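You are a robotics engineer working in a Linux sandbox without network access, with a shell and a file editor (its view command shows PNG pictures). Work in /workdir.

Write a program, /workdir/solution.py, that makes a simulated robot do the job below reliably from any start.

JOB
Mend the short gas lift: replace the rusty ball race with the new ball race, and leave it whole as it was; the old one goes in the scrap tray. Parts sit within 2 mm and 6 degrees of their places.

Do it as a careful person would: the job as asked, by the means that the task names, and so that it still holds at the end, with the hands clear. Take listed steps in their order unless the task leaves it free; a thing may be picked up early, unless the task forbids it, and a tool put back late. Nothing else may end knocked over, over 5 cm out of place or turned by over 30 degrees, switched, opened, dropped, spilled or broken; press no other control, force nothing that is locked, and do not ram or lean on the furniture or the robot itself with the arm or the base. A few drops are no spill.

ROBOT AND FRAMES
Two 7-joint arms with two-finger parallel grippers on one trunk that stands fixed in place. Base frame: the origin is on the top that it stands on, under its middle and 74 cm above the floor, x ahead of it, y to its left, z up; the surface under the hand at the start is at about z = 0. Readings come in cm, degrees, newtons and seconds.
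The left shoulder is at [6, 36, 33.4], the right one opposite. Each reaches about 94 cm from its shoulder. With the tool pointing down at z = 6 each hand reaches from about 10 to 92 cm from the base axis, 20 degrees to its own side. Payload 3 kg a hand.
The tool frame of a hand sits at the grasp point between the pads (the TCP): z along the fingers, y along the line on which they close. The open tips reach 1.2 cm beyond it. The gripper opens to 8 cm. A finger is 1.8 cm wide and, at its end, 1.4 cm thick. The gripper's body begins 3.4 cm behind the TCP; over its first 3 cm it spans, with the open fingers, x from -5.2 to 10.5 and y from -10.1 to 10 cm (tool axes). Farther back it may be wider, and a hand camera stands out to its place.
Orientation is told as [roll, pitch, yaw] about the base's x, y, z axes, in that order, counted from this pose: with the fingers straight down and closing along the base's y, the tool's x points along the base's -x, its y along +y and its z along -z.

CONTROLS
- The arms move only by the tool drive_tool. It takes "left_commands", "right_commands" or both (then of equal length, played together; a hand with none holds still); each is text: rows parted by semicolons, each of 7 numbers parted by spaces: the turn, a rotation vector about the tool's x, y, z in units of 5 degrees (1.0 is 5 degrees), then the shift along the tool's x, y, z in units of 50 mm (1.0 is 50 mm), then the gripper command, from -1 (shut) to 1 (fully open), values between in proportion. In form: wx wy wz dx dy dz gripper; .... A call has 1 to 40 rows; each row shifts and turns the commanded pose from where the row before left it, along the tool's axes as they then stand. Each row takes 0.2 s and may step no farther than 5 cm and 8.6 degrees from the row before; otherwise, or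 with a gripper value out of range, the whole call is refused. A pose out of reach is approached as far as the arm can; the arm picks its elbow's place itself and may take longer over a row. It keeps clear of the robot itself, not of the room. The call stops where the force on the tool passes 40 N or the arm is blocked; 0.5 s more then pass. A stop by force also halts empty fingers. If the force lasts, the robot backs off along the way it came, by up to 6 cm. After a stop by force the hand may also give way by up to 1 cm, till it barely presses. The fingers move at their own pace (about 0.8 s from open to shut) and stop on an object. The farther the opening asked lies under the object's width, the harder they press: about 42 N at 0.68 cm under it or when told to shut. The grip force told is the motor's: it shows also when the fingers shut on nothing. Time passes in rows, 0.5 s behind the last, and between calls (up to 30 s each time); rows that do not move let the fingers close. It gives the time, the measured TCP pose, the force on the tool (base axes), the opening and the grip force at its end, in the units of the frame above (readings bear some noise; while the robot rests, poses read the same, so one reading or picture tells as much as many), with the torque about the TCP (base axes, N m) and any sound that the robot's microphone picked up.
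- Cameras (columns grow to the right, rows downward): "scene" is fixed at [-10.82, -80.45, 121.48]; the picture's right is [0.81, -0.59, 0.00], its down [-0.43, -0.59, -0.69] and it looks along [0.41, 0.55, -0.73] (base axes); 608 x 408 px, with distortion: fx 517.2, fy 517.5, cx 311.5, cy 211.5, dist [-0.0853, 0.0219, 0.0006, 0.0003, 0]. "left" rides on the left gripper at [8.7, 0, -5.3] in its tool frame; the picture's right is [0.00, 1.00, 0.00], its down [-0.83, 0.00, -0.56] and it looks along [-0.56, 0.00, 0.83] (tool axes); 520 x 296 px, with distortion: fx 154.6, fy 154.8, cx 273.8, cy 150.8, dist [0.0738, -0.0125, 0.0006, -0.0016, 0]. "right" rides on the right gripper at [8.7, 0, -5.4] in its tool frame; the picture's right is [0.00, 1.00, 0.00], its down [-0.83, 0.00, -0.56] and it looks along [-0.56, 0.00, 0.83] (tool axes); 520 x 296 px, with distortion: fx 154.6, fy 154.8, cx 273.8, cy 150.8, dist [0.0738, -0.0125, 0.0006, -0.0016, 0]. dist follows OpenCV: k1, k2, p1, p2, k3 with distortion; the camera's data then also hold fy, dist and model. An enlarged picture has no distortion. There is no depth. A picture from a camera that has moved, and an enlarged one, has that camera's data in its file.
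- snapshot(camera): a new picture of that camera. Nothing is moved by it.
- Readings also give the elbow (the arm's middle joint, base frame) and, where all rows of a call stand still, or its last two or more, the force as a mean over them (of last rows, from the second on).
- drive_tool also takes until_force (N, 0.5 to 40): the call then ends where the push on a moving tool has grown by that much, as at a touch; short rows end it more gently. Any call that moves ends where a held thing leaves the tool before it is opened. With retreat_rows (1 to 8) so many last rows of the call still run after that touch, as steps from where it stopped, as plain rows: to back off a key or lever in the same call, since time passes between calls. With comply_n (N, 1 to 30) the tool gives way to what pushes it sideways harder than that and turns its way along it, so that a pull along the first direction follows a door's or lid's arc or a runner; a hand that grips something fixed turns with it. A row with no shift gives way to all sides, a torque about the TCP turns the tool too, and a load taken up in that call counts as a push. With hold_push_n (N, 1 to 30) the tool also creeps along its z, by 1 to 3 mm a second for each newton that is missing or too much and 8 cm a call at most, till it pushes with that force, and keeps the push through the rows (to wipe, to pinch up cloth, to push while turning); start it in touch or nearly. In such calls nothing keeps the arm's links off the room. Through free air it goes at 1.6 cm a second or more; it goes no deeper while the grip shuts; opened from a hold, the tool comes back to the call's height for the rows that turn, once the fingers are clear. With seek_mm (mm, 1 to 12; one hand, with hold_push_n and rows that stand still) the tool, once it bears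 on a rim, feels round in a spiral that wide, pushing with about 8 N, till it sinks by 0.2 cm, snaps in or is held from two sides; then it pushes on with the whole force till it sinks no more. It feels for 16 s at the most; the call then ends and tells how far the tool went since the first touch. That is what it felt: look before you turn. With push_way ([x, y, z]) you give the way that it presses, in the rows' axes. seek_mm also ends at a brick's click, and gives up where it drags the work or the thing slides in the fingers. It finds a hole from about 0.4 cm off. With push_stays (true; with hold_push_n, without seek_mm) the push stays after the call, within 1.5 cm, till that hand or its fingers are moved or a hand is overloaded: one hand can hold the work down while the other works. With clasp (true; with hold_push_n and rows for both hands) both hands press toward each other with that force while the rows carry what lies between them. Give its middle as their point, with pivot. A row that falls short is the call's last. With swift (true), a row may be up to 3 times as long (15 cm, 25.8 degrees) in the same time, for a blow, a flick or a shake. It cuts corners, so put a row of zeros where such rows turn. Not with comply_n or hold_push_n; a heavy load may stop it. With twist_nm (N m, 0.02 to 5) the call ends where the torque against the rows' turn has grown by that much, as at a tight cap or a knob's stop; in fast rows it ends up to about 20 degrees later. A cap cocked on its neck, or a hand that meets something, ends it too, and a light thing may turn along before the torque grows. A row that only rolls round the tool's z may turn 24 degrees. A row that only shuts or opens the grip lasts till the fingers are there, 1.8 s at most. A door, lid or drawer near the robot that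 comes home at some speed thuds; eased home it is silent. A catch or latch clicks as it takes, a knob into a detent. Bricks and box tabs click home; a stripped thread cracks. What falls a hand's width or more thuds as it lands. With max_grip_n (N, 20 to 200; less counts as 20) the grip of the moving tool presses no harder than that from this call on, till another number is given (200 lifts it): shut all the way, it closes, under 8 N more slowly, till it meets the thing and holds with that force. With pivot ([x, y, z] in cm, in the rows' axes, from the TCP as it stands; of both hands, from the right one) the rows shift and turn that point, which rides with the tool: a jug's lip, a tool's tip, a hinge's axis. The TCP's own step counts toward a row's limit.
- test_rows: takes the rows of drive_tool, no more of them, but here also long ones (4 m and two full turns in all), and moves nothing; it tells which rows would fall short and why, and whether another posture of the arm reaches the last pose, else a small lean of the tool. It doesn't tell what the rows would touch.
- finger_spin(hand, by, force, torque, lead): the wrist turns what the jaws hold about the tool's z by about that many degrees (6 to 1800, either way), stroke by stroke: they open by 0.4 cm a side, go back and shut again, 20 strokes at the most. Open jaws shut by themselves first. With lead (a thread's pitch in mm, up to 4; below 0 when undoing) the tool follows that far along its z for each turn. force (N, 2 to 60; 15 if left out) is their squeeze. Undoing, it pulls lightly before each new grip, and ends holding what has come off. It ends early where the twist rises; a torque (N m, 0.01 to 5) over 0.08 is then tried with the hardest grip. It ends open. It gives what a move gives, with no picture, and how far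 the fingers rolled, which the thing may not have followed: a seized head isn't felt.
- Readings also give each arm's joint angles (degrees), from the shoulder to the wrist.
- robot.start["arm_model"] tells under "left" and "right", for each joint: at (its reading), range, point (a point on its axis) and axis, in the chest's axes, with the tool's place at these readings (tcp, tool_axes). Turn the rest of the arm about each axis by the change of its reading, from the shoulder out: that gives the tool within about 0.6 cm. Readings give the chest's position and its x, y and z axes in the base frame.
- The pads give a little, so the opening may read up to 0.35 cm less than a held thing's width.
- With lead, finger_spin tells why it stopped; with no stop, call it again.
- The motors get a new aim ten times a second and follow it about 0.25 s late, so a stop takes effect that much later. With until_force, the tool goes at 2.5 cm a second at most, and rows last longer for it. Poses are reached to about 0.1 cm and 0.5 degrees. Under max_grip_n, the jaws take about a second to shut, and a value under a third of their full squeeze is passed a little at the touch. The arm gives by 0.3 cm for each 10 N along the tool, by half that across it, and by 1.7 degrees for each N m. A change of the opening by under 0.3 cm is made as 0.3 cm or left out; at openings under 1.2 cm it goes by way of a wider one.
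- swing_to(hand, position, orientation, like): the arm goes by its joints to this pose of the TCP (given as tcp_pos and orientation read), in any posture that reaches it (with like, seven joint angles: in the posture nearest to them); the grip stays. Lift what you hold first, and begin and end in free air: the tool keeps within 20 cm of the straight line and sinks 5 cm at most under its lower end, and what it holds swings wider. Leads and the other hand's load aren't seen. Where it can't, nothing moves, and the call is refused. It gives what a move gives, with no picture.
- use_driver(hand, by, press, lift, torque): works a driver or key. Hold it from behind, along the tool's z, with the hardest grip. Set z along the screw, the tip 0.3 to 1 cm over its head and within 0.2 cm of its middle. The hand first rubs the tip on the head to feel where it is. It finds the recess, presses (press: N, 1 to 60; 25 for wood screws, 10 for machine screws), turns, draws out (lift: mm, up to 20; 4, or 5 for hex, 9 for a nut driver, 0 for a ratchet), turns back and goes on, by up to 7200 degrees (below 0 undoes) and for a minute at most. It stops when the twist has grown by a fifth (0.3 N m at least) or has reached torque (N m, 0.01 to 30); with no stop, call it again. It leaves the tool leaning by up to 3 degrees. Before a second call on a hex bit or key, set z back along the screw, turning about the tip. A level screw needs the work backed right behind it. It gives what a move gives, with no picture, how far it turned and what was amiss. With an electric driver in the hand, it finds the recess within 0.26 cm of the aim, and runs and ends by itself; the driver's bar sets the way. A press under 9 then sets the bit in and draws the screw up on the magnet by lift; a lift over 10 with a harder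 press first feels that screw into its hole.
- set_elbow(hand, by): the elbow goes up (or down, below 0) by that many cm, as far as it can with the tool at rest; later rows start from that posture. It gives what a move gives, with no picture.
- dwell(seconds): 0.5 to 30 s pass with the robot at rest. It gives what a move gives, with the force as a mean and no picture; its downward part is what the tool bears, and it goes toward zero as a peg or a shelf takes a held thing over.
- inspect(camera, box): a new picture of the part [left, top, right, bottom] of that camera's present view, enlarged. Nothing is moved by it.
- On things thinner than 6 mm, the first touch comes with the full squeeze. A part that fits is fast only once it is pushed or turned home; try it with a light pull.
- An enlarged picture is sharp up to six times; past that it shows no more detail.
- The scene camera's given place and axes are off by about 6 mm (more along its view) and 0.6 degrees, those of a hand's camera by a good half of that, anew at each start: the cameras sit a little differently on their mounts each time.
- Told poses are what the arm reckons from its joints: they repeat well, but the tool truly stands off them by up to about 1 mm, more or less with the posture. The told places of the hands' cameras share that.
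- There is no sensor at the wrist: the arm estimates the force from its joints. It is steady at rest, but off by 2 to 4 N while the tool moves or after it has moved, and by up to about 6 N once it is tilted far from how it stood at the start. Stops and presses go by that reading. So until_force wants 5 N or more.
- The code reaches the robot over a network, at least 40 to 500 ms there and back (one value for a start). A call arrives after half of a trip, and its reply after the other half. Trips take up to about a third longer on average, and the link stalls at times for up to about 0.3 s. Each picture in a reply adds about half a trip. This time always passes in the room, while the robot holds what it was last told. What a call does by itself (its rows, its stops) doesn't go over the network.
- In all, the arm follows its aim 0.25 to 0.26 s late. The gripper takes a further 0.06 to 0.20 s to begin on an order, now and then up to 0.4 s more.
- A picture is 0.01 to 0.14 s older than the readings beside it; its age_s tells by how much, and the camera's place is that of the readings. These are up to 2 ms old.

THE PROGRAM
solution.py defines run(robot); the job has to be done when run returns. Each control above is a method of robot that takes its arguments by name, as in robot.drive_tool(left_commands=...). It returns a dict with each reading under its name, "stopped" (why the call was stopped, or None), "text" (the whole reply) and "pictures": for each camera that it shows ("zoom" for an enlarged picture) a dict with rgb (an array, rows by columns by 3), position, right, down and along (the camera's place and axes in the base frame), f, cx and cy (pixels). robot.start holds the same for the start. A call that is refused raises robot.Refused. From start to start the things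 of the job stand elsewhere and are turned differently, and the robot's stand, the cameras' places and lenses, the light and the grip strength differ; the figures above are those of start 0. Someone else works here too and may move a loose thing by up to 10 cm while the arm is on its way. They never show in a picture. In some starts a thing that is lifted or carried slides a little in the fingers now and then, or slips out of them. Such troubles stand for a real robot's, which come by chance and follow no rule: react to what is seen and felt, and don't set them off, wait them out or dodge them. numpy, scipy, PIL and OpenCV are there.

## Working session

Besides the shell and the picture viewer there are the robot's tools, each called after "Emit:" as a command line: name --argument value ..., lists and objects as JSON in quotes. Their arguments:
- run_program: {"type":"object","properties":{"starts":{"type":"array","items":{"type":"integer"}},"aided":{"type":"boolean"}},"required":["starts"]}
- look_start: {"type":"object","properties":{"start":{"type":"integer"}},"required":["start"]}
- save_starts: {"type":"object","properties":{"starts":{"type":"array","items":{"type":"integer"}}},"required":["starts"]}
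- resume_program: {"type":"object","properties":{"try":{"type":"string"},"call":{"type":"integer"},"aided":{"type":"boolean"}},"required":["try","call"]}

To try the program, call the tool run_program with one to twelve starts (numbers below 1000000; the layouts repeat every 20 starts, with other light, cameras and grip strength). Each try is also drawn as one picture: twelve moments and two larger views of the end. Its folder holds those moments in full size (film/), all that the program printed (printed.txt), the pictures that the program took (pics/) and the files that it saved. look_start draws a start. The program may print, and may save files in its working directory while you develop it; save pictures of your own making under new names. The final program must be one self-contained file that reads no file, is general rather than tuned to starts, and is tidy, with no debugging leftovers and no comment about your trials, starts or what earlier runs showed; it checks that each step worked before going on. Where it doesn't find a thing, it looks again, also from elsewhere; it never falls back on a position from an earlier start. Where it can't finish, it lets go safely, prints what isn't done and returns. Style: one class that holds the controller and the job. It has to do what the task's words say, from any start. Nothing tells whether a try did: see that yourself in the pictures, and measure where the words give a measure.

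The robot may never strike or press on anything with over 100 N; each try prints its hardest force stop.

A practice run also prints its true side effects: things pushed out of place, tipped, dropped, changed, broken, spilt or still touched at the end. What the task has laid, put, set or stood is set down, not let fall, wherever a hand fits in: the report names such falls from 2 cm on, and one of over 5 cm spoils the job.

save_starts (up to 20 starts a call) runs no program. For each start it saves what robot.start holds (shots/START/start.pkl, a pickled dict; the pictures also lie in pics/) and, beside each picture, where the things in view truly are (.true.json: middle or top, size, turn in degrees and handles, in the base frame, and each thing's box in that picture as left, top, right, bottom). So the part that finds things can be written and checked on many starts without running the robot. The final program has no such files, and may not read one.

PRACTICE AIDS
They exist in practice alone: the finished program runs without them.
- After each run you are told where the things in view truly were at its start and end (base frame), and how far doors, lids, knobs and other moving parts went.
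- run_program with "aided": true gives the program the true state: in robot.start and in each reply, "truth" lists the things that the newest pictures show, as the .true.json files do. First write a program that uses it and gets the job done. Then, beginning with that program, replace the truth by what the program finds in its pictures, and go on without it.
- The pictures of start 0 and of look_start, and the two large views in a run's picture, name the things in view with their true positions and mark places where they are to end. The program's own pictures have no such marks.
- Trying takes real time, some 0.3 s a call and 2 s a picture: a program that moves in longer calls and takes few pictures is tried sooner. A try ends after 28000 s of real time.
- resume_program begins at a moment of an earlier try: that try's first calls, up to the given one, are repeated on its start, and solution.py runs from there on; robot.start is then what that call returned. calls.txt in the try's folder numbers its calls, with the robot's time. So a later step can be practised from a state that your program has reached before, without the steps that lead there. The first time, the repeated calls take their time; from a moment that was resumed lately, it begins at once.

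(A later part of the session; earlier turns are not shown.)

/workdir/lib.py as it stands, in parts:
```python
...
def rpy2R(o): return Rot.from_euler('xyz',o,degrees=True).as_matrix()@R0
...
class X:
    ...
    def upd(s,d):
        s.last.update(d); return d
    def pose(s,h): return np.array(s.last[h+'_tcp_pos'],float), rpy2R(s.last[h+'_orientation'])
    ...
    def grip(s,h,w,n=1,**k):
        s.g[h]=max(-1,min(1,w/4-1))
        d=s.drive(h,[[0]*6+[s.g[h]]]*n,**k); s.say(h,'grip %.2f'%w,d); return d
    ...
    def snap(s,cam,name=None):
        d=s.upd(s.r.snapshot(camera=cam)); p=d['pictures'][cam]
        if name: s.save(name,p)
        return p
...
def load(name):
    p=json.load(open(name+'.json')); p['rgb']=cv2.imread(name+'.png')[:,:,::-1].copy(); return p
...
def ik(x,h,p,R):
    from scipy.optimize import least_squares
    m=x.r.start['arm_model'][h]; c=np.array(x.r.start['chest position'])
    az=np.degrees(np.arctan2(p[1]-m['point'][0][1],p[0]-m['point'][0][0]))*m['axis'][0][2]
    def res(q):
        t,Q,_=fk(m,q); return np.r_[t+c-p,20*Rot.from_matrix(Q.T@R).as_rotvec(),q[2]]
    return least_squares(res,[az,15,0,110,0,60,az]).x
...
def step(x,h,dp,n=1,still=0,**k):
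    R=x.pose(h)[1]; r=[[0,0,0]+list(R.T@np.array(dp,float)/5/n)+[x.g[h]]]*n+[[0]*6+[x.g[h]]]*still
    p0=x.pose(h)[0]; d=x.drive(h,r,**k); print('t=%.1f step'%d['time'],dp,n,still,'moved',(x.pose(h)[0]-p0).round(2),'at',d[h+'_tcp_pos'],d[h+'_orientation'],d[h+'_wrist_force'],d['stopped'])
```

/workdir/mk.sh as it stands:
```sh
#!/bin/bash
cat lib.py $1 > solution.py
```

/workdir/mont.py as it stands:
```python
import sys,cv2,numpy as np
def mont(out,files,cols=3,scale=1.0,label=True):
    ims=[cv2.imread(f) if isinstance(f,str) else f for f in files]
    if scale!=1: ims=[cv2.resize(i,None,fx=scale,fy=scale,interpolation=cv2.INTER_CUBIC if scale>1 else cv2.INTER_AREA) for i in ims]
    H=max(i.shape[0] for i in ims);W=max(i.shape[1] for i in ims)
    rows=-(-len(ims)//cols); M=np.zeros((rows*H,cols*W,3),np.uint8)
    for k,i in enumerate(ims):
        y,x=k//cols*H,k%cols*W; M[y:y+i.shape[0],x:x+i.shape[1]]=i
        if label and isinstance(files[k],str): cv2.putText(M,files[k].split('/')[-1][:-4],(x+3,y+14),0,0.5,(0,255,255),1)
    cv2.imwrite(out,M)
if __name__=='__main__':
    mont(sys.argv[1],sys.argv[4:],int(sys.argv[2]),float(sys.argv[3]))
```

```bash
cd /workdir; grep -v '^$' runs/010_start1/printed.txt | grep -B8 -A12 'gripped outer' | tail -22 | cut -c1-220; sed -n 155,170p runs/010_start1/calls.txt; grep -v '^$' runs/010_start1/printed.txt | grep HELD | awk '{print $2,$3,$4,$(NF-4),$(NF-3),$(NF-2),$(NF-1)}' | head -70 | tr '\n' ';'
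```

```text
--
   FITTED {'name': 'thrust washer', 'centre': [32.0, -22.0, 20.0], 'size': [2.5, 2.5, 0.3], 'yaw': -88.0, 'tilt': 0, 'foot_top_z': [19.9, 20.2]}
t=217.6 move [ 32.  -22.   28.2] [31.98, -21.97, 28.16] [0.0, 0.0, 0.0] F [-0.1, -2.0, 0.0] w 3.67 0.0 
t=220.9 swing [50.  31.  28.2] [50.01, 30.92, 28.17] [0.0, 0.0, 0.0] F [-2.0, -1.2, 1.4] w 3.67 0.1 
t=223.7 move [50.  31.  13.2] [50.04, 31.03, 13.22] [0.0, 0.0, 0.0] F [0.6, -1.5, 1.3] w 6.15 0.1 
   SEEN ([50.1, 31.0, 5.0], 0)
t=225.4 move [50.  31.   9.7] [50.03, 31.04, 9.71] [0.0, 0.0, 0.0] F [-2.1, -0.6, 0.5] w 6.15 0.1 
t=226.8 move [50.  31.   9.1] [49.97, 31.05, 9.08] [0.0, 0.0, 0.0] F [-0.3, -1.1, 1.6] w 6.15 0.2 
t=228.8 move [50.  31.   9.1] [49.98, 31.05, 9.09] [0.0, 0.0, 0.0] F [-0.2, -1.0, 1.5] w 4.79 38.6 
   HELD gripped outer tube [ 0.12 -0.05 -4.09] 0 w 4.79 thr [20.0]
t=230.2 move [50.  31.  11.1] [50.0, 31.02, 11.12] [0.0, 0.0, 0.0] F [-1.7, -1.7, -1.4] w 4.79 38.4 
   HELD lifted outer tube [ 0.1  -0.02 -4.12] 0 w 4.79 thr [20.0]
t=233.1 move [50.  31.  36.1] [49.95, 30.98, 36.11] [0.0, 0.1, 0.0] F [0.5, -2.0, -2.1] w 4.79 38.8 
   HELD up outer tube [ 0.05  0.02 -4.11] 0 w 4.79 thr [20.0]
t=235.3 swing [ 32.  -22.   36.1] [44.27, -8.08, 37.33] [0.3, 0.3, 0.0] F [-2.7, -2.0, 0.8] w 0.0 0.1 stopped (left hand): the held thing left the tool; the commanded pose is now the measured one heard: thud
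   HELD swung outer tube [ -0.67  -8.72 -33.93] 90 w 0.0 thr [20.0]
   T rubber bumper [32.0, -22.0, 18.5] [2.2, 2.2, 1.2] tilt 0 [17.9, 19.1]
   T thrust washer [32.0, -22.0, 19.2] [2.5, 2.5, 0.3] tilt 0 [19.1, 19.4]
   T new ball race [32.0, -22.0, 19.6] [2.5, 2.5, 0.5] tilt 0 [19.4, 19.9]
   T thrust washer [32.0, -22.0, 20.0] [2.5, 2.5, 0.3] tilt 0 [19.9, 20.2]
   T outer tube [40.8, -16.2, 3.4] [5.0, 5.0, 10.0] tilt 90 [0.2, 6.6]
   T nylon washer [56.0, 16.0, 0.2] [3.4, 3.4, 0.3] tilt 0 [0.0, 0.3]
155 217.6 s drive_tool
156 220.9 s swing_to
157 223.7 s drive_tool
158 223.9 s inspect
159 225.4 s drive_tool
160 226.8 s drive_tool
161 227.0 s inspect
162 228.8 s drive_tool
163 230.2 s drive_tool
164 230.4 s inspect
165 233.1 s drive_tool
166 235.3 s swing_to
167 238.1 s dwell
168 238.3 s snapshot
169 239.6 s drive_tool
170 239.8 s snapshot
gripped retaining cap 0 w 2.31 thr;lifted retaining cap 1 w 2.31 thr;up retaining cap 0 w 2.31 thr;swung retaining cap 0 w 2.31 thr;down retaining cap 0 w 2.31 thr;gripped end washer 0 w 2.65 thr;lifted end washer 0 w 2.65 thr;up end washer 0 w 2.65 thr;swung end washer 0 w 2.62 thr;down end washer 0 w 2.62 thr;gripped nylon washer 0 w 3.26 thr;lifted nylon washer 0 w 3.26 thr;up nylon washer 0 w 3.26 thr;swung nylon washer 0 w 3.26 thr;down nylon washer 1 w 3.06 thr;gripped outer tube 0 w 4.79 thr;lifted outer tube 0 w 4.79 thr;up outer tube w 4.79 thr [19.2,;swung outer tube w 4.79 thr [19.2,;down outer tube w 4.79 thr [19.2,;gripped thrust washer w 2.35 thr [19.3,;lifted thrust washer w 2.35 thr [19.3,;up thrust washer 0 w 2.35 thr;swung thrust washer 0 w 2.35 thr;down thrust washer 0 w 2.35 thr;gripped rusty ball 0 w 2.35 thr;lifted rusty ball 0 w 2.35 thr;up rusty ball 0 w 2.35 thr;swung rusty ball 0 w 2.35 thr;down rusty ball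 0 w 2.35 thr;gripped new ball 0 w 2.38 thr;lifted new ball 0 w 2.38 thr;up new ball 0 w 2.38 thr;swung new ball 0 w 2.38 thr;hover new ball 0 w 2.38 thr;gripped thrust washer 0 w 2.35 thr;lifted thrust washer 0 w 2.35 thr;up thrust washer 0 w 2.35 thr;swung thrust washer 0 w 2.35 thr;hover thrust washer 0 w 2.35 thr;gripped outer tube 0 w 4.79 thr;lifted outer tube 0 w 4.79 thr;up outer tube 0 w 4.79 thr;swung outer tube 90 w 0.0 thr;
```

```bash
cd /workdir; cat > e11.py <<'EOF'
H='left'; D=rpy2R([0,0,0])
def run(robot):
    x=X(robot); x.g[H]=6.2/4-1
    def look(tag):
        x.snap(H); t=x.pose(H)[0]
        print('   ',tag,'t=%.1f'%x.last['time'],x.last[H+'_grip_width'],x.last[H+'_grip_force'],[((np.array(q['centre'])-t).round(2).tolist(),q['tilt']) for q in x.last['truth'] if q['name']=='outer tube'])
        return x.last[H+'_grip_width']>3
    step(x,H,[0,0,-2.1],3); x.grip(H,0); look('g')
    step(x,H,[0,0,2],2); look('l'); step(x,H,[0,0,25],9); look('u')
    for i in range(8):
        p=[32,-22,35] if i%2==0 else [50,31,35]
        q=ik(x,H,np.array(p,float),D)
        d=x.upd(robot.swing_to(hand=H,position=p,orientation=[0,0,0],like=q.tolist())); print(d['stopped'])
        if not look('s%d'%i): break
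EOF
./mk.sh e11.py
```

```text
(no output)
```

Emit:
resume_program --try "010_start1" --call 160 --aided true

```text
start 1: the program ran to its end; ended at 237 s after 9 calls; force stops 0; side effects: none; picture: runs/025_start1/film.png
truly, at the start (base frame, cm): new ball race middle [24.0, -9.0, 2.0], turned -90.0 degrees; outer tube middle [32.0, -22.0, 15.5], turned -90.0 degrees; nylon washer middle [32.0, -22.0, 20.6], turned -90.0 degrees; end washer middle [32.0, -22.0, 21.0], turned -90.0 degrees; retaining cap middle [32.0, -22.0, 22.0], turned -90.0 degrees; lift scrap top [35.0, 0.0, 1.3], turned -90.0 degrees; gas lift leaflet middle [59.5, -26.7, 13.3], turned -86.0 degrees; scrap tray middle [35.0, 0.0, 2.2], turned -90.0 degrees
truly, at the end (base frame, cm): rubber bumper middle [32.0, -22.0, 18.5], turned -90.0 degrees; thrust washer middle [32.0, -22.0, 19.2], turned -90.0 degrees; new ball race middle [32.0, -22.0, 19.6], turned -90.0 degrees; thrust washer middle [32.0, -22.0, 20.0], turned -88.0 degrees; outer tube middle [47.8, -8.1, 5.6], turned -94.0 degrees; nylon washer middle [56.0, 16.0, 0.2], turned -111.0 degrees; end washer middle [51.0, 16.0, 0.2], turned -99.0 degrees; retaining cap middle [46.0, 16.1, 0.8], turned -90.0 degrees; rusty ball race middle [35.0, 0.0, 1.6], turned -90.0 degrees; lift scrap top [35.0, 0.0, 1.3], turned -90.0 degrees; gas lift leaflet middle [59.6, -26.8, 13.3], turned -87.0 degrees; scrap tray middle [35.0, 0.0, 2.2], turned -90.0 degrees; clamped gas spring middle [32.0, -22.0, 11.6], turned -90.0 degrees; gas lift kit board middle [32.0, -22.0, 1.3], turned -90.0 degrees
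t=228.1 step [0, 0, -2.1] 3 0 moved [ 0.02  0.   -2.16] at [50.0, 31.03, 6.94] [0.0, 0.1, 0.0] [-0.5, -1.2, 0.9] None
t=229.8 left grip 0.00 -> [50.0, 31.03, 6.95] [0.1, 0.0, 0.0] F [-0.3, -1.4, 1.3] M [0.26, -0.08, -0.08] w 4.93 39.0 E [22.0, 34.21, 61.81] stop  []
    g t=229.8 4.93 39.0 [([0.1, -0.03, -1.95], 0)]
t=231.3 step [0, 0, 2] 2 0 moved [-0.06  0.01  2.02] at [49.94, 31.04, 8.97] [0.1, 0.1, 0.0] [0.2, -3.1, -3.2] None
    l t=231.3 4.93 39.1 [([0.06, -0.04, -1.97], 0)]
t=234.2 step [0, 0, 25] 9 0 moved [ 1.000e-02 -4.000e-02  2.513e+01] at [49.95, 31.0, 34.1] [0.1, 0.0, 0.0] [-0.5, -1.7, -3.0] None
    u t=234.2 4.93 38.9 [([0.05, 0.0, -2.0], 0)]
stopped (left hand): the held thing left the tool; the commanded pose is now the measured one
    s0 t=236.9 0.0 25.7 [([3.66, 0.15, -30.25], 20)]
```

```bash
cd /workdir; grep -v '^$' runs/012_start9/printed.txt | grep -B4 -A30 'MOVED' | cut -c1-180; grep -v '^$' runs/012_start3/printed.txt | grep -B4 -A4 'MOVED\|STALL' | cut -c1-180;  grep -v '^$' runs/012_start4/printed.txt | grep -B4 -A4 'MOVED\|STALL' | cut -c1-180; grep -h PARKED runs/012_start{3,9}/printed.txt | cut -c1-100
```

```text
t=158.9 swing [41.  16.  28.2] [40.98, 16.02, 28.19] [0.0, -0.1, 0.0] F [-0.5, 1.2, -1.1] w 3.67 0.0 
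   THRUST [([32.0, -22.0, 19.3], 0), ([41.0, 16.0, 0.2], 0)]
t=161.5 move [41.  16.   3.5] [41.02, 15.95, 3.56] [-0.1, -0.1, 0.0] F [-1.5, -0.4, -1.0] w 3.67 0.1 
   SEEN ([33.2, 18.6, 0.2], 0)
   MOVED
t=162.7 move [33.2 18.6  3.5] [33.17, 18.54, 3.52] [-0.1, -0.2, 0.0] F [-0.9, 0.9, -1.8] w 3.67 0.1 
t=163.7 move [33.2  18.6   1.84] [33.2, 18.53, 1.91] [0.0, 0.0, 0.0] F [-0.2, 1.9, -0.2] w 3.67 0.0 
t=164.8 move [33.2  18.6   1.24] [33.2, 18.5, 1.31] [-0.1, -0.1, 0.0] F [-0.6, 1.0, -0.2] w 3.67 0.0 
t=166.1 move [33.2  18.6   1.24] [33.19, 18.5, 1.32] [-0.1, -0.1, 0.0] F [-0.6, 0.9, -0.1] w 2.23 35.9 
   HELD gripped thrust washer [-0.99  0.   -1.12] 0 w 2.23 thr [0.2]
t=167.2 move [33.2  18.6   4.24] [33.21, 18.51, 4.25] [0.0, 0.0, 0.0] F [-0.4, -0.1, -0.2] w 2.23 35.8 
   HELD lifted thrust washer [-1.01 -0.01 -1.15] 0 w 2.23 thr [3.1]
t=169.4 move [33.2 18.6 28.2] [33.17, 18.62, 28.24] [0.0, 0.0, 0.0] F [0.1, 0.0, -1.4] w 2.23 36.1 
   HELD up thrust washer [-0.97 -0.02 -1.14] 0 w 2.23 thr [27.1]
t=172.0 swing [ 32.  -22.   28.2] [32.01, -22.07, 28.2] [-0.1, -0.1, 0.0] F [-0.5, 0.9, -1.8] w 2.23 35.8 
   HELD swung thrust washer [-1.01 -0.03 -1.2 ] 0 w 2.23 thr [27.0]
t=173.2 move [ 32.  -22.   24.8] [31.99, -22.08, 24.79] [-0.1, -0.1, 0.0] F [-1.1, 0.1, -1.3] w 2.23 36.1 
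   HELD hover thrust washer [-0.99 -0.02 -1.19] 0 w 2.23 thr [23.6]
t=175.2 move [ 32.   -22.    20.84] [32.02, -22.12, 23.51] [0.0, -0.1, 0.0] F [-1.1, 0.1, -0.8] w 2.21 36.0 stopped in row 7 (left hand): TOUCH
   STALL
t=176.5 move [ 32.   -22.    20.84] [32.02, -22.11, 23.37] [0.0, -0.1, 0.0] F [-0.1, 1.3, -0.5] w 2.21 36.3 stopped in row 4 (left hand): TOUCH
   STALL
t=178.5 move [ 32.   -22.    20.84] [31.89, -22.14, 22.21] [0.0, 0.0, 0.0] F [-0.9, 0.5, -0.6] w 2.21 36.1 stopped in row 7 (left hand): TOUCH
   STALL
t=180.0 move [ 32.   -22.    20.84] [31.8, -22.1, 21.3] [-0.1, 0.2, -0.1] F [-5.3, 2.8, 6.3] w 2.21 35.9 
t=181.4 move [ 32.   -22.    20.84] [31.79, -22.1, 21.29] [-0.1, 0.2, -0.1] F [-0.4, 1.4, -0.5] w 3.71 0.1  heard: thud
t=182.3 move [ 32.  -22.   25.5] [32.05, -22.02, 25.6] [-0.1, 0.2, -0.1] F [-1.1, 1.2, -1.0] w 3.71 0.0 
   FITTED {'name': 'thrust washer', 'centre': [32.0, -22.0, 19.3], 'size': [2.5, 2.5, 0.3], 'yaw': -90.0, 'tilt': 0, 'foot_top_z': [19.1, 19.4]}
t=183.2 move [ 32.  -22.   28.2] [32.05, -22.03, 28.34] [-0.1, 0.2, -0.1] F [-1.9, -1.0, 0.4] w 3.71 0.0 
t=185.6 swing [50.  31.  28.2] [50.01, 31.04, 28.19] [0.0, -0.1, -0.2] F [-0.7, 0.2, -1.1] w 3.71 0.1 
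t=187.3 move [50.  31.  13.2] [49.96, 30.96, 13.21] [0.1, -0.1, -0.2] F [0.3, 1.3, 0.1] w 6.21 0.0 
   SEEN ([50.0, 31.1, 5.0], 0)
t=188.7 move [50.  31.   9.7] [50.0, 30.97, 9.7] [0.1, -0.1, -0.2] F [-0.5, 0.3, -1.2] w 6.21 0.1 
t=189.8 move [50.  31.   9.1] [49.99, 30.95, 9.09] [0.1, -0.1, -0.2] F [-1.3, 0.5, 1.0] w 6.21 0.0 
t=192.3 move [50.  31.   9.1] [49.95, 30.98, 9.1] [0.1, -0.1, -0.2] F [-0.8, 0.5, -0.2] w 4.79 35.3 
t=279.4 move [ 32.  -22.   28.2] [31.96, -21.98, 28.16] [0.1, 0.0, -0.1] F [0.6, -1.6, -1.1] w 6.19 0.0 
t=282.5 swing [56.  16.  28.2] [56.0, 15.92, 28.21] [0.0, 0.1, -0.1] F [0.6, -1.9, 0.0] w 6.19 0.1 
t=286.1 move [56.  16.   3.5] [56.01, 16.0, 3.52] [0.0, 0.1, -0.1] F [-0.1, -1.5, 0.6] w 4.6 0.0 
   SEEN ([57.1, 16.0, 0.2], 0)
   MOVED
t=288.0 move [57.1 16.   3.5] [57.06, 16.03, 3.49] [0.1, 0.1, -0.1] F [-1.3, -1.6, -0.4] w 4.6 0.0 
t=289.4 move [57.1  16.    1.84] [57.08, 16.02, 1.9] [0.0, 0.1, -0.1] F [-0.2, -1.4, 0.6] w 4.6 0.0 
t=290.9 move [57.1  16.    1.24] [57.1, 16.03, 1.28] [0.1, 0.1, -0.1] F [1.0, -1.6, -0.7] w 4.6 0.0 
t=293.6 move [57.1  16.    1.24] [57.1, 16.03, 1.29] [0.0, 0.1, -0.1] F [1.0, -1.5, -0.5] w 3.21 34.1 
--
   HELD swung retaining cap [ 0.04 -0.02 -0.72] 0 w 2.32 thr [20.0]
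t=364.3 move [ 32.  -22.   24.8] [32.0, -22.06, 24.81] [0.1, 0.0, -0.1] F [-0.1, -1.3, 0.9] w 2.32 34.2 
   HELD hover retaining cap [ 0.1  -0.04 -0.71] 0 w 2.32 thr [20.0]
t=367.4 move [ 32.   -22.    22.31] [31.96, -22.03, 23.36] [0.1, 0.0, -0.1] F [-0.2, -1.6, -0.7] w 2.32 33.6 stopped in row 8 (left hand): TOUCH
   STALL
t=369.3 move [ 32.   -22.    22.31] [32.01, -22.01, 22.83] [0.1, 0.0, -0.1] F [0.8, -1.8, 1.7] w 2.32 34.0 stopped in row 4 (left hand): TOUCH
t=371.4 push 14 [32.01, -22.02, 22.81] [-0.1, -0.1, -0.1] F [-1.3, 3.4, 14.0] w 2.32 34.2 
t=373.5 push 20 [31.95, -21.99, 22.69] [-0.1, -0.1, -0.1] F [-2.3, 6.3, 20.3] w 2.32 34.1  heard: snap
   HELD pressed retaining cap [ 0.05 -0.01 -0.69] 0 w 2.32 thr [20.0]
   HELD swung thrust washer [ 0.03  0.02 -1.13] 0 w 2.37 thr [27.1]
t=189.5 move [ 32.  -22.   24.8] [32.01, -22.05, 24.84] [0.0, -0.1, 0.0] F [0.1, 0.2, 1.8] w 2.37 36.2 
   HELD hover thrust washer [ 0.09 -0.05 -1.14] 0 w 2.37 thr [23.7]
t=192.0 move [ 32.   -22.    20.79] [31.99, -22.02, 23.25] [0.0, -0.1, 0.0] F [-0.9, 0.0, 1.9] w 2.37 36.0 stopped in row 8 (left hand): TOUCH
   STALL
t=194.8 move [ 32.   -22.    20.79] [31.97, -22.0, 21.2] [0.0, -0.1, 0.0] F [-1.1, 0.1, 3.5] w 2.37 36.4 stopped in row 9 (left hand): TOUCH
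t=195.9 move [ 32.  -22.   21.2] [31.97, -22.0, 21.19] [0.0, -0.1, 0.0] F [-0.9, -0.2, 3.1] w 3.66 0.1 
t=196.9 move [ 32.  -22.   25.5] [31.99, -21.99, 25.53] [0.0, -0.1, 0.0] F [-0.1, 1.2, -0.6] w 3.66 0.1 
   FITTED {'name': 'thrust washer', 'centre': [32.0, -22.0, 20.0], 'size': [2.5, 2.5, 0.3], 'yaw': -87.0, 'tilt': 0, 'foot_top_z': [19.9, 20.2]}
--
   HELD swung nylon washer [ 0.15  0.04 -1.07] 0 w 3.26 thr [20.0]
t=242.4 move [ 32.  -22.   24.8] [32.05, -21.98, 24.76] [0.1, -0.1, 0.0] F [-0.1, -1.2, 1.5] w 3.26 36.1 
   HELD hover nylon washer [ 0.05 -0.02 -1.06] 0 w 3.26 thr [20.0]
t=244.9 move [ 32.   -22.    21.31] [31.97, -22.02, 23.22] [0.1, -0.1, 0.0] F [-0.1, 1.2, 0.0] w 3.26 36.2 stopped in row 8 (left hand): TOUCH
   STALL
t=247.1 move [ 32.   -22.    21.31] [31.97, -22.02, 21.7] [0.1, -0.1, 0.0] F [0.4, 2.2, 3.3] w 3.26 36.0 stopped in row 7 (left hand): TOUCH
t=248.2 move [ 32.  -22.   21.7] [31.97, -22.02, 21.69] [0.1, -0.1, 0.0] F [0.6, 2.2, 2.8] w 4.55 0.1 
t=249.2 move [ 32.  -22.   25.5] [31.91, -21.98, 25.59] [0.1, -0.1, 0.0] F [0.3, 0.2, 0.1] w 4.55 0.1 
   FITTED {'name': 'nylon washer', 'centre': [32.0, -21.9, 20.6], 'size': [3.4, 3.4, 0.3], 'yaw': -49.0, 'tilt': 0, 'foot_top_z': [20.5, 20.8]}
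   PARKED {'name': 'retaining cap', 'centre': [46.1, 16.0, 0.8], 'size': [2.4, 2.4, 1.5], 'yaw': -90
   PARKED {'name': 'end washer', 'centre': [51.0, 16.0, 0.2], 'size': [2.8, 2.8, 0.4], 'yaw': -90.0,
   PARKED {'name': 'nylon washer', 'centre': [57.1, 16.0, 0.2], 'size': [3.4, 3.4, 0.3], 'yaw': -55.
   PARKED {'name': 'outer tube', 'centre': [50.0, 31.0, 5.0], 'size': [5.0, 5.0, 10.0], 'yaw': -90.0
   PARKED {'name': 'thrust washer', 'centre': [41.1, 16.0, 0.2], 'size': [2.5, 2.5, 0.3], 'yaw': -90
   PARKED {'name': 'rusty ball race', 'centre': [35.0, 0.0, 1.6], 'size': [2.5, 2.5, 0.5], 'yaw': -9
   PARKED {'name': 'retaining cap', 'centre': [46.0, 16.0, 0.8], 'size': [2.4, 2.4, 1.5], 'yaw': -90
   PARKED {'name': 'end washer', 'centre': [50.9, 16.0, 0.2], 'size': [2.8, 2.8, 0.4], 'yaw': -90.0,
   PARKED {'name': 'nylon washer', 'centre': [55.9, 16.0, 0.2], 'size': [3.4, 3.4, 0.3], 'yaw': -88.
   PARKED {'name': 'outer tube', 'centre': [50.0, 31.1, 5.0], 'size': [5.0, 5.0, 10.0], 'yaw': -90.0
   PARKED {'name': 'thrust washer', 'centre': [41.0, 16.0, 0.2], 'size': [2.5, 2.5, 0.3], 'yaw': -89
   PARKED {'name': 'rusty ball race', 'centre': [35.0, 0.0, 1.6], 'size': [2.5, 2.5, 0.5], 'yaw': -9
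```

```bash
cd /workdir; f=""; for s in 2 5 7 11; do for t in cap_pre end_pre nyl_pre tube_pre; do f="$f $(ls runs/012_start$s/*_$t.png)"; done; done; python3 mont.py v/a.png 4 0.9 $f;  f=""; for s in 2 5 7 11; do for t in stack old_pre new_pre thrb_pre; do f="$f $(ls runs/012_start$s/*_$t.png)"; done; done; python3 mont.py v/b.png 4 0.9 $f
```

```text
(no output)
```

View /workdir/v/a.png

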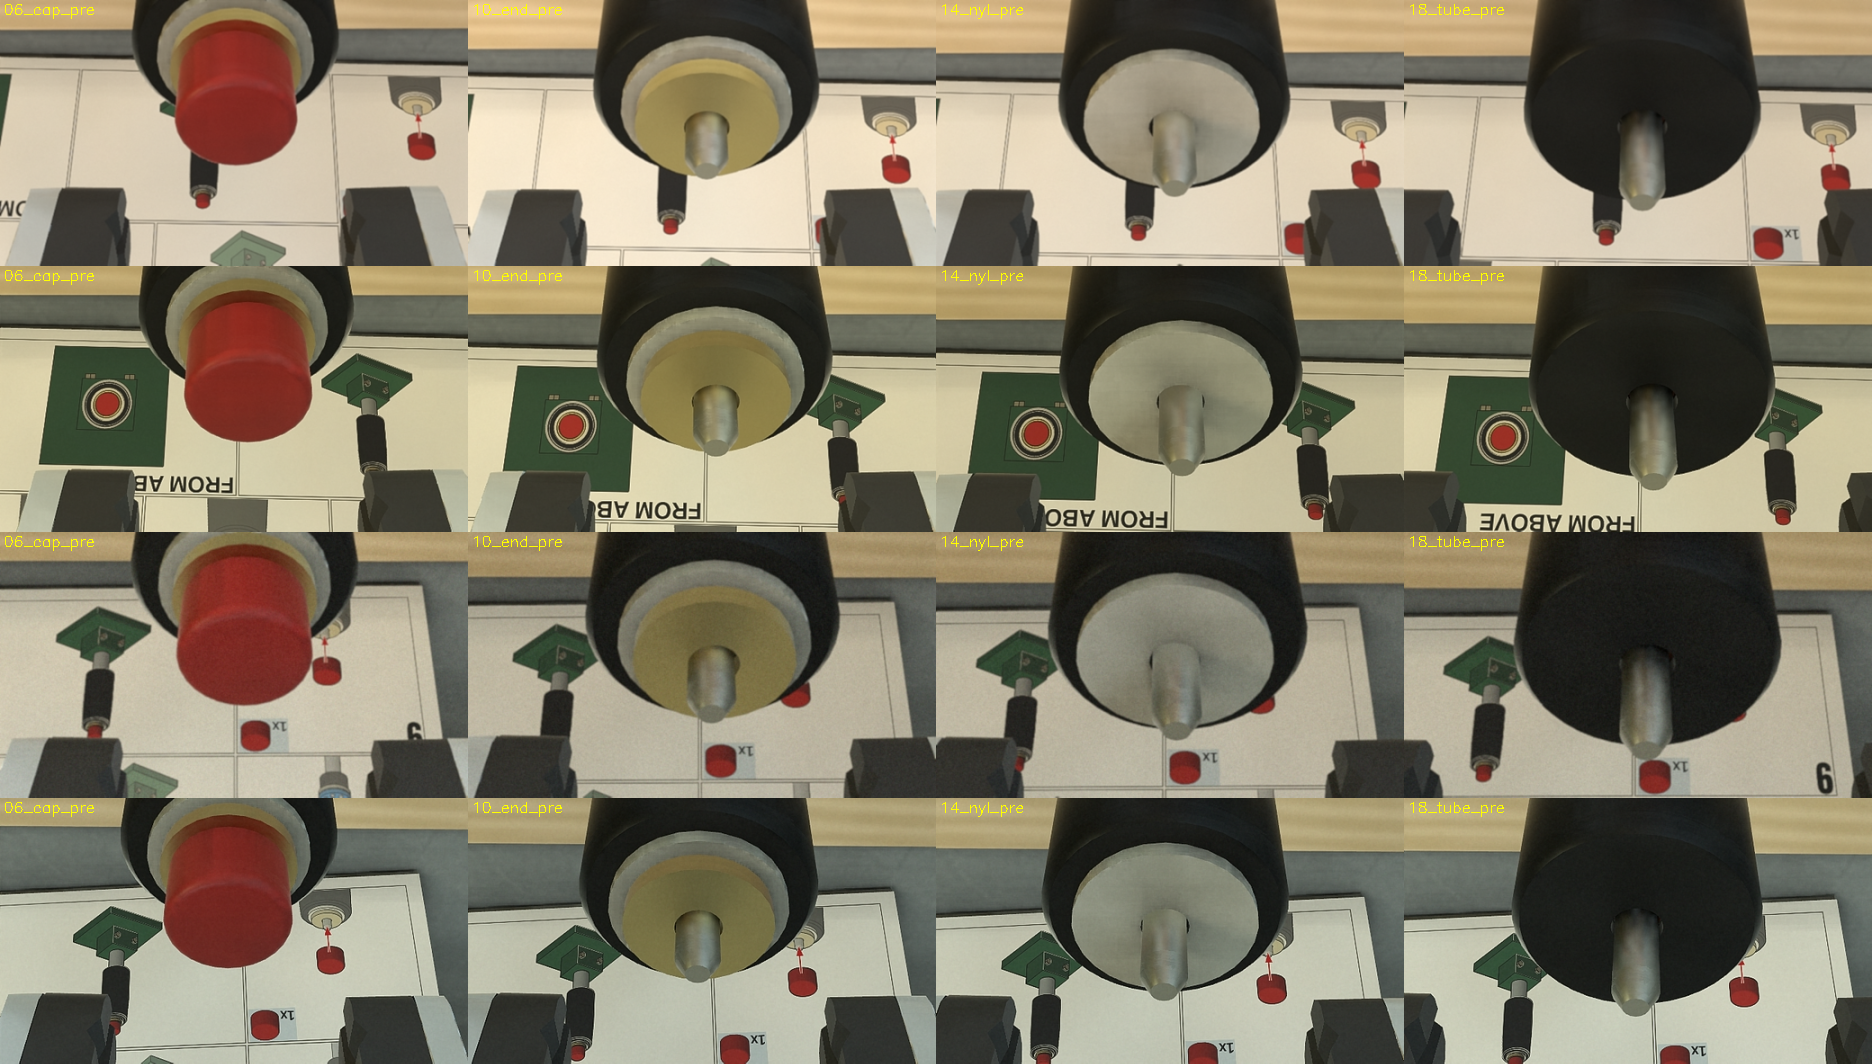

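View /workdir/v/b.png

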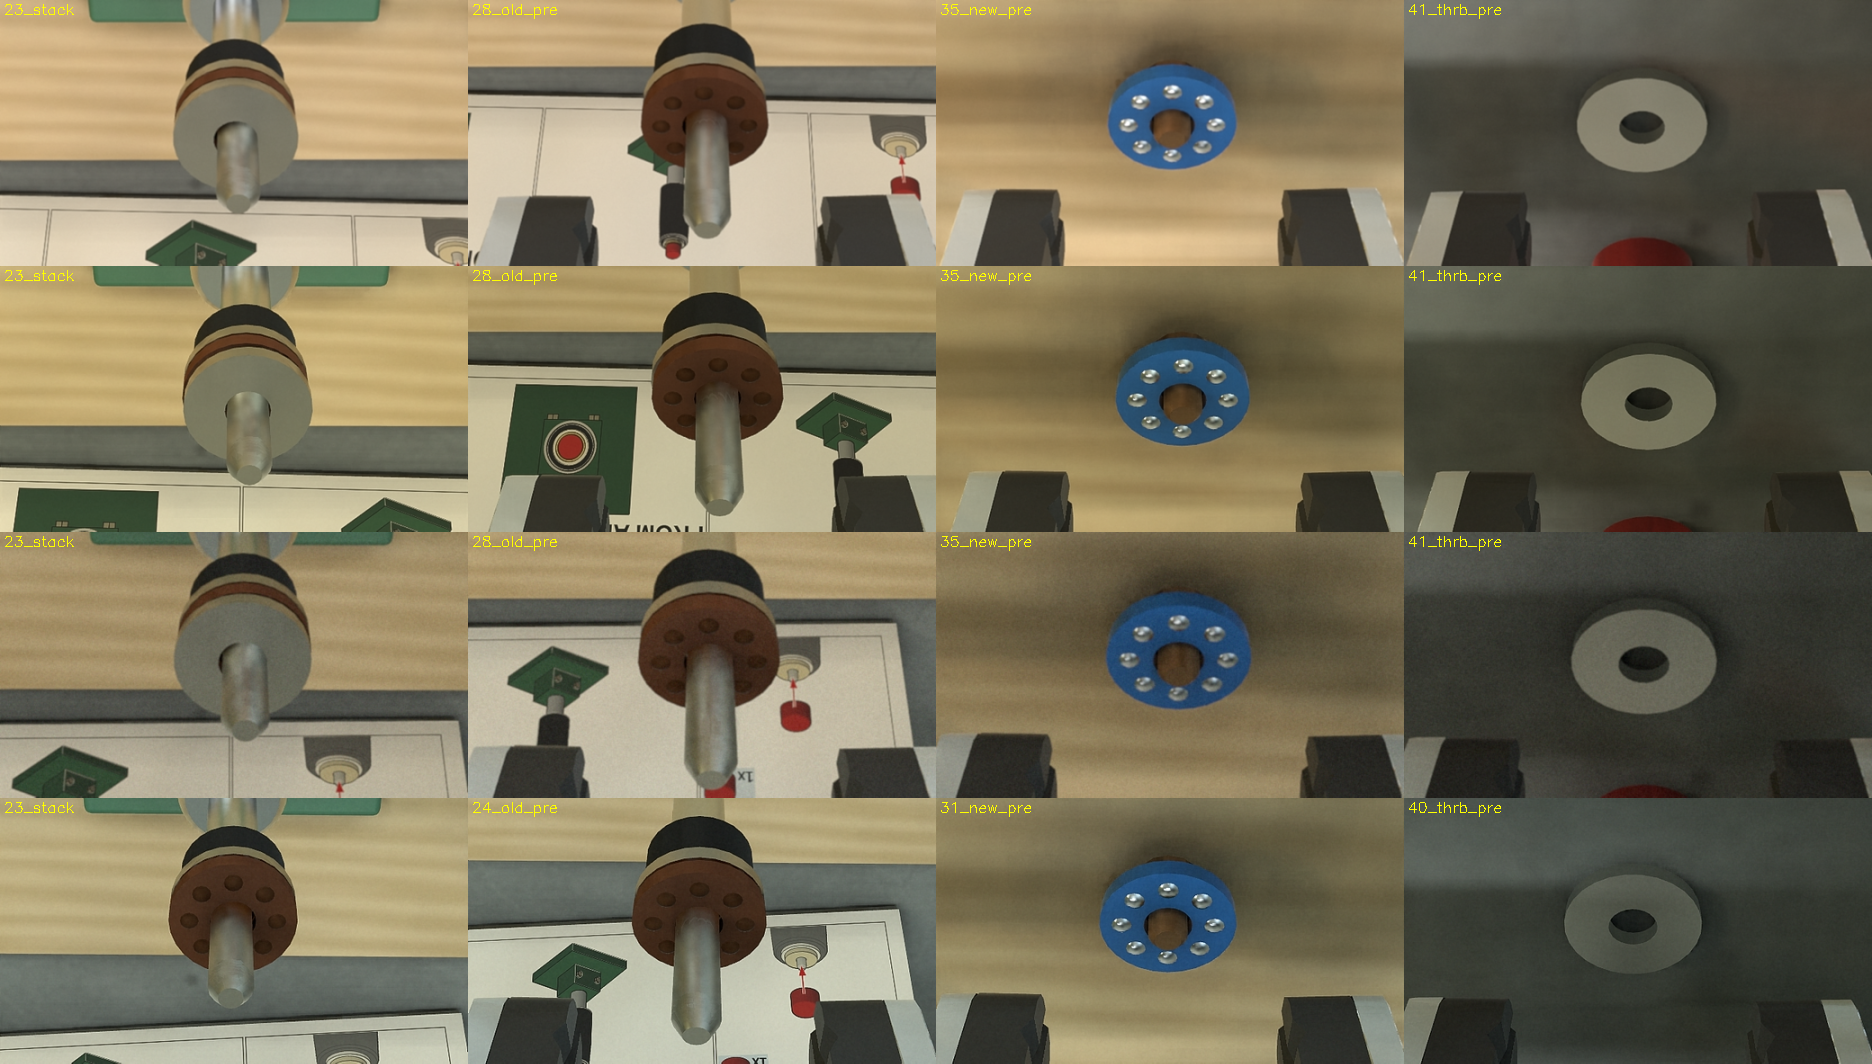

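```bash
cd /workdir; f=""; for s in 2 5 7 11; do for t in new_hover thr_hover nyl_hover end_hover; do f="$f $(ls runs/012_start$s/*_$t.png)"; done; done; python3 mont.py v/a.png 4 0.9 $f;  f=""; for s in 2 5 7 11; do for t in tube_hover cap_hover fs fo1; do f="$f $(ls runs/012_start$s/*_$t.png)"; done; done; python3 mont.py v/b.png 4 0.9 $f
```

```text
(no output)
```

View /workdir/v/a.png

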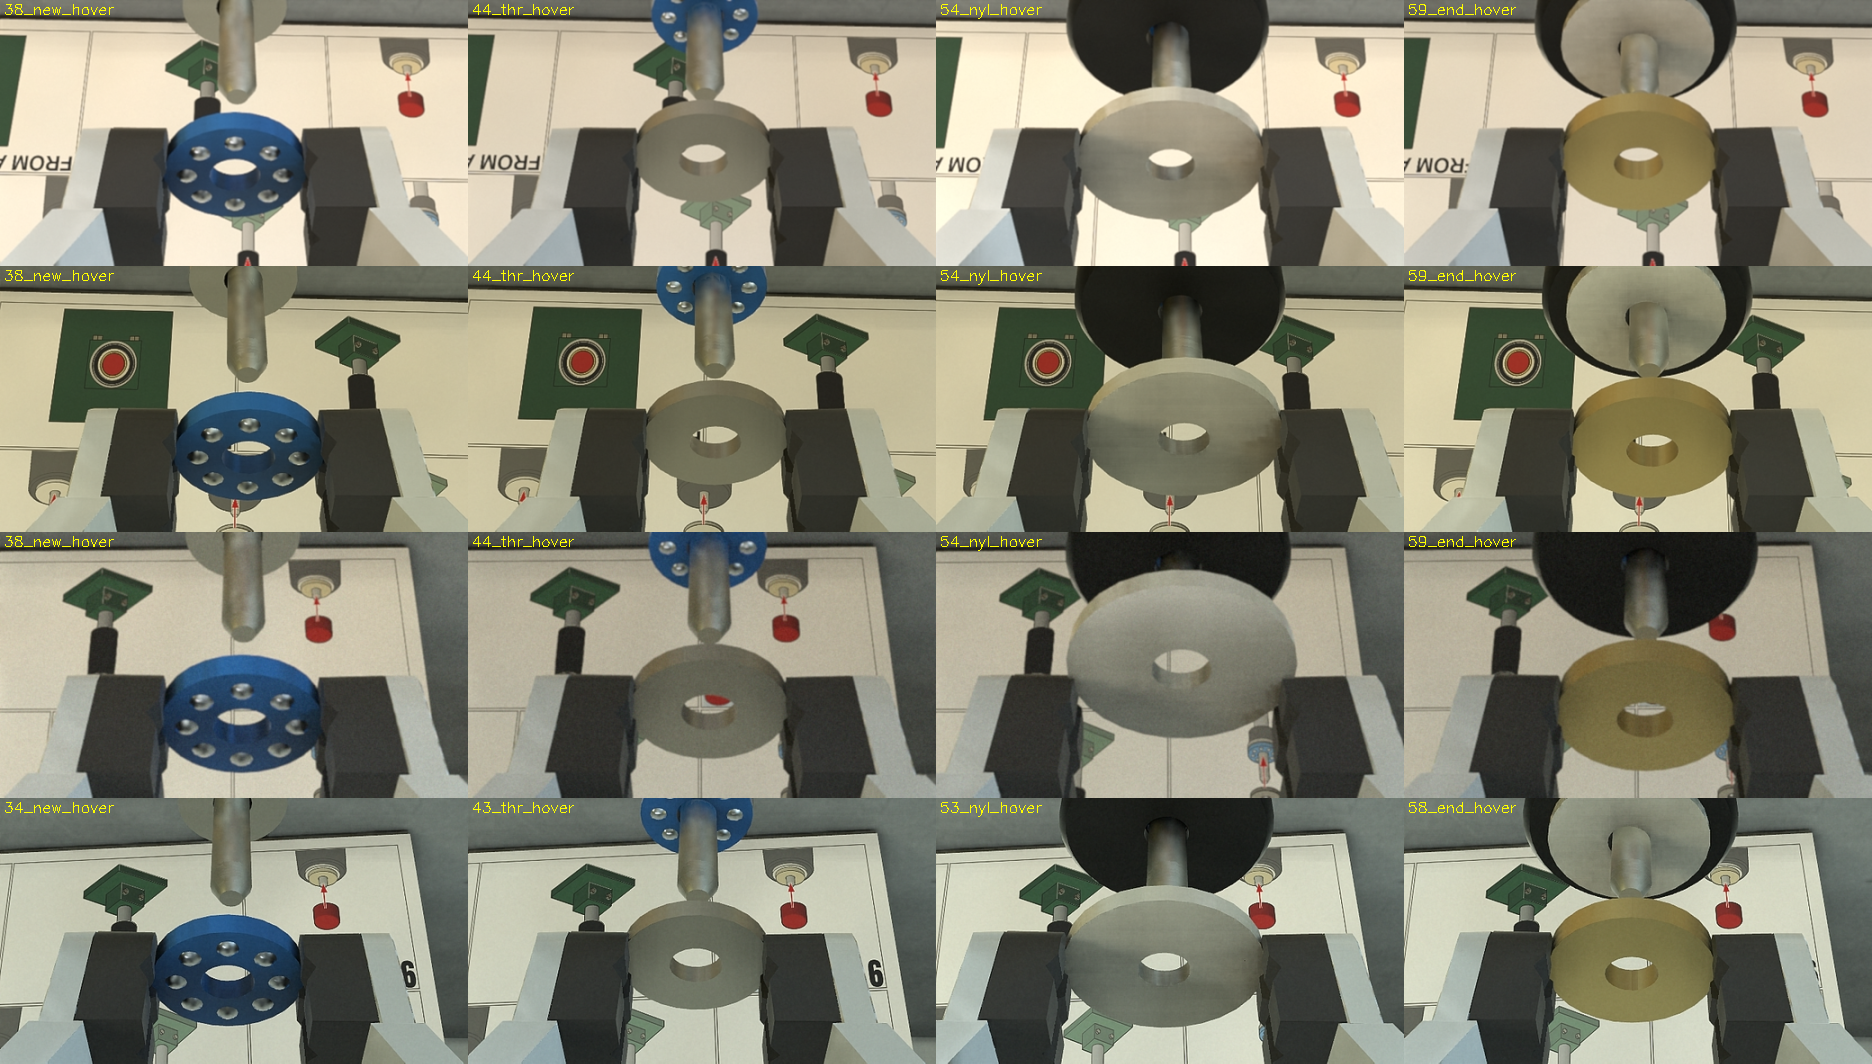

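View /workdir/v/b.png

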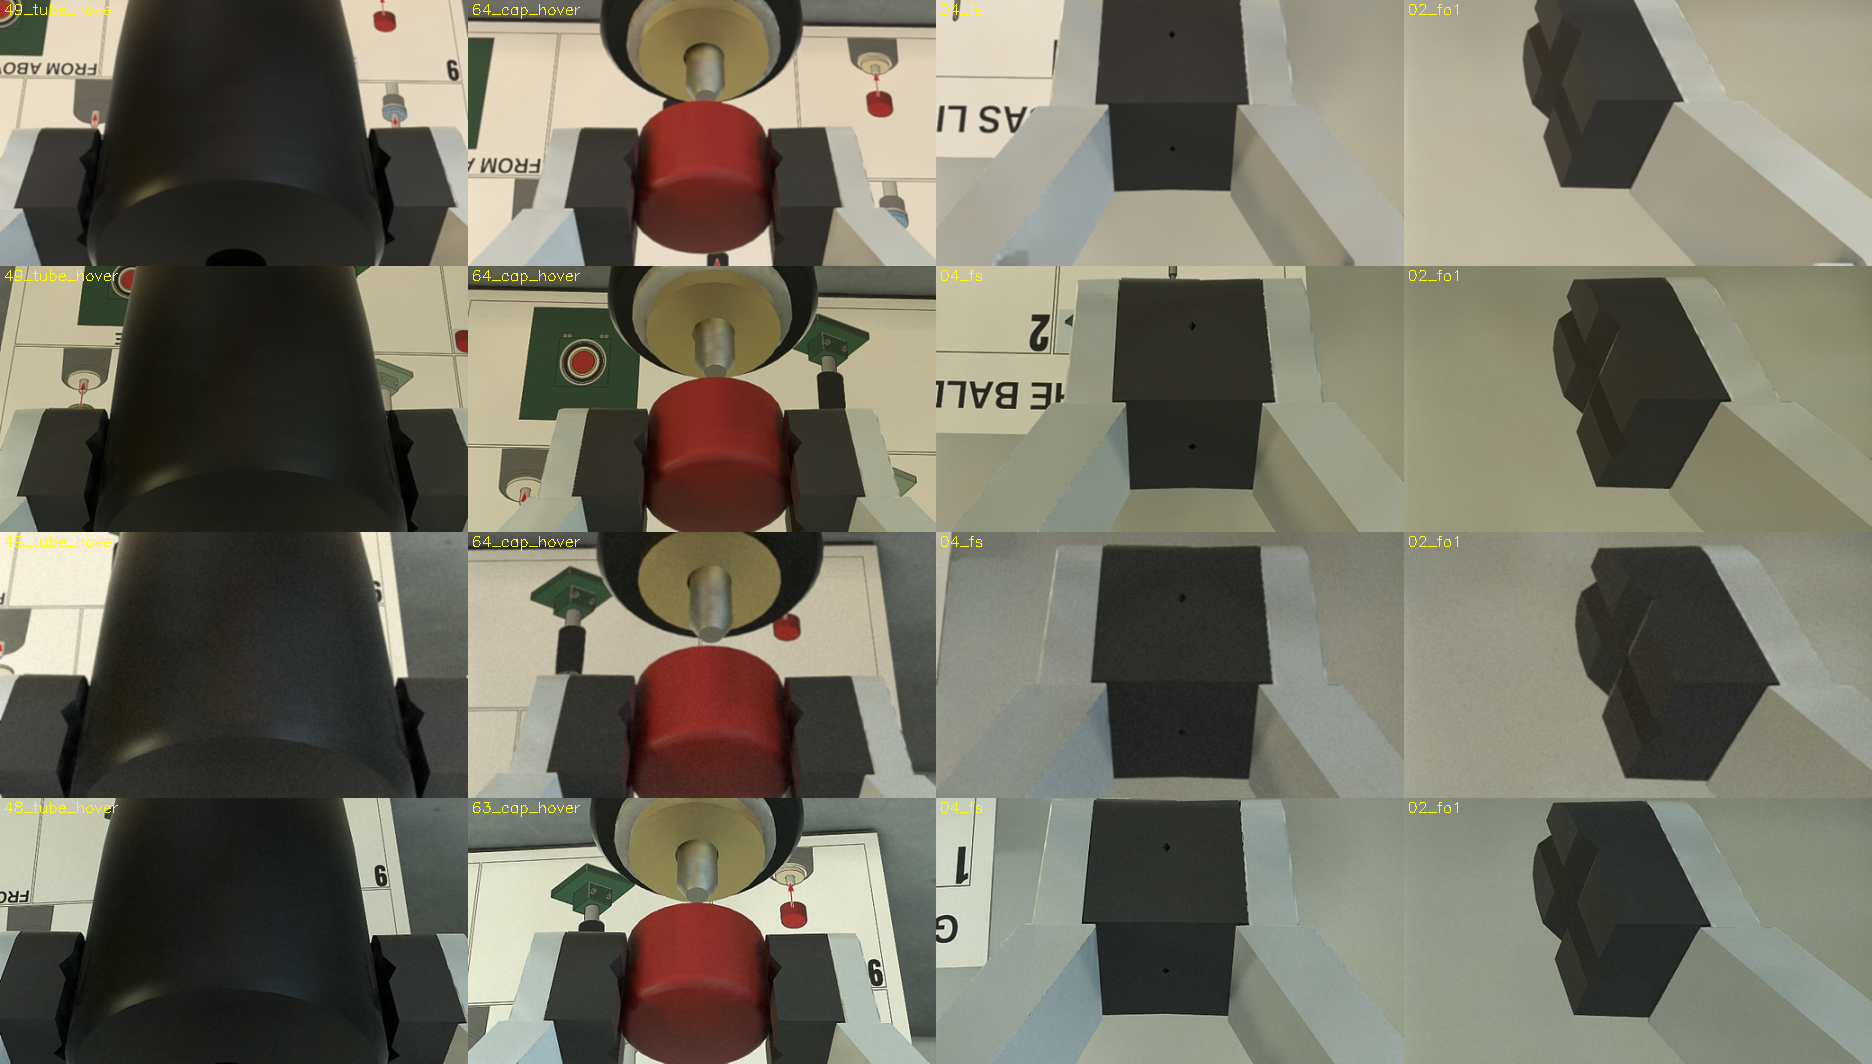

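```bash
cd /workdir; python3 mont.py v/a.png 2 1.7 runs/012_start5/02_fo1.png runs/012_start5/03_fo2.png runs/012_start5/04_fs.png runs/012_start7/02_fo1.png; python3 -c "
import json
for s in (2,5,7,11):
    p=json.load(open('runs/012_start%d/02_fo1.json'%s)); p.pop('truth'); print(p)
    p=json.load(open('runs/012_start%d/01_over.json'%s)); p.pop('truth'); print(p)
"
```

```text
{'position': [31.55, -1.96, 45.14], 'right': [-0.0022, 1.0, 0.0011], 'down': [0.8267, 0.0013, 0.5627], 'along': [0.5627, 0.0022, -0.8267], 'f': 948.6, 'cx': -203.2, 'cy': -277.7, 'age_s': 0.049, 'tcp': [40.02, -1.99, 39.98], 'ori': [0.0, -0.1, 0.1], 'w': 8.0}
{'position': [31.56, -1.97, 45.11], 'right': [-0.002, 1.0, 0.0011], 'down': [0.8263, 0.0011, 0.5632], 'along': [0.5632, 0.0021, -0.8263], 'f': 154.6, 'cx': 273.8, 'cy': 150.8, 'fy': 154.8, 'dist': [0.0738, -0.0125, 0.0006, -0.0016, 0.0], 'model': 'radial', 'age_s': 0.043, 'tcp': [40.02, -1.99, 39.98], 'ori': [0.0, -0.1, 0.1], 'w': 8.0}
{'position': [31.36, 2.94, 45.38], 'right': [0.0003, 1.0, 0.0009], 'down': [0.827, -0.0008, 0.5623], 'along': [0.5623, 0.0006, -0.827], 'f': 948.6, 'cx': -203.2, 'cy': -277.7, 'age_s': 0.123, 'tcp': [39.96, 2.97, 40.05], 'ori': [0.0, -0.1, 0.0], 'w': 8.0}
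{'position': [31.36, 2.94, 45.39], 'right': [0.0002, 1.0, 0.0007], 'down': [0.827, -0.0005, 0.5623], 'along': [0.5623, 0.0005, -0.827], 'f': 154.6, 'cx': 273.8, 'cy': 150.8, 'fy': 154.8, 'dist': [0.0738, -0.0125, 0.0006, -0.0016, 0.0], 'model': 'radial', 'age_s': 0.121, 'tcp': [39.96, 2.97, 40.05], 'ori': [0.0, -0.1, 0.0], 'w': 8.0}
{'position': [31.33, 2.93, 45.38], 'right': [0.0005, 1.0, 0.0002], 'down': [0.8261, -0.0005, 0.5635], 'along': [0.5635, -0.0001, -0.8261], 'f': 948.6, 'cx': -203.2, 'cy': -277.7, 'age_s': 0.035, 'tcp': [39.99, 3.01, 40.0], 'ori': [0.0, -0.1, 0.0], 'w': 8.0}
{'position': [31.32, 2.93, 45.39], 'right': [0.0004, 1.0, 0.0001], 'down': [0.826, -0.0003, 0.5637], 'along': [0.5637, -0.0001, -0.826], 'f': 154.6, 'cx': 273.8, 'cy': 150.8, 'fy': 154.8, 'dist': [0.0738, -0.0125, 0.0006, -0.0016, 0.0], 'model': 'radial', 'age_s': 0.03, 'tcp': [39.99, 3.01, 40.0], 'ori': [0.0, -0.1, 0.0], 'w': 8.0}
{'position': [31.46, -2.05, 45.36], 'right': [0.0006, 1.0, 0.001], 'down': [0.8277, -0.0011, 0.5611], 'along': [0.5611, 0.0005, -0.8277], 'f': 948.6, 'cx': -203.2, 'cy': -277.7, 'age_s': 0.116, 'tcp': [40.05, -2.01, 39.99], 'ori': [0.0, 0.0, 0.0], 'w': 8.0}
{'position': [31.45, -2.04, 45.36], 'right': [0.0007, 1.0, 0.0007], 'down': [0.8276, -0.001, 0.5613], 'along': [0.5613, 0.0001, -0.8276], 'f': 154.6, 'cx': 273.8, 'cy': 150.8, 'fy': 154.8, 'dist': [0.0738, -0.0125, 0.0006, -0.0016, 0.0], 'model': 'radial', 'age_s': 0.109, 'tcp': [40.05, -2.01, 39.99], 'ori': [0.0, 0.0, 0.0], 'w': 8.0}
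```

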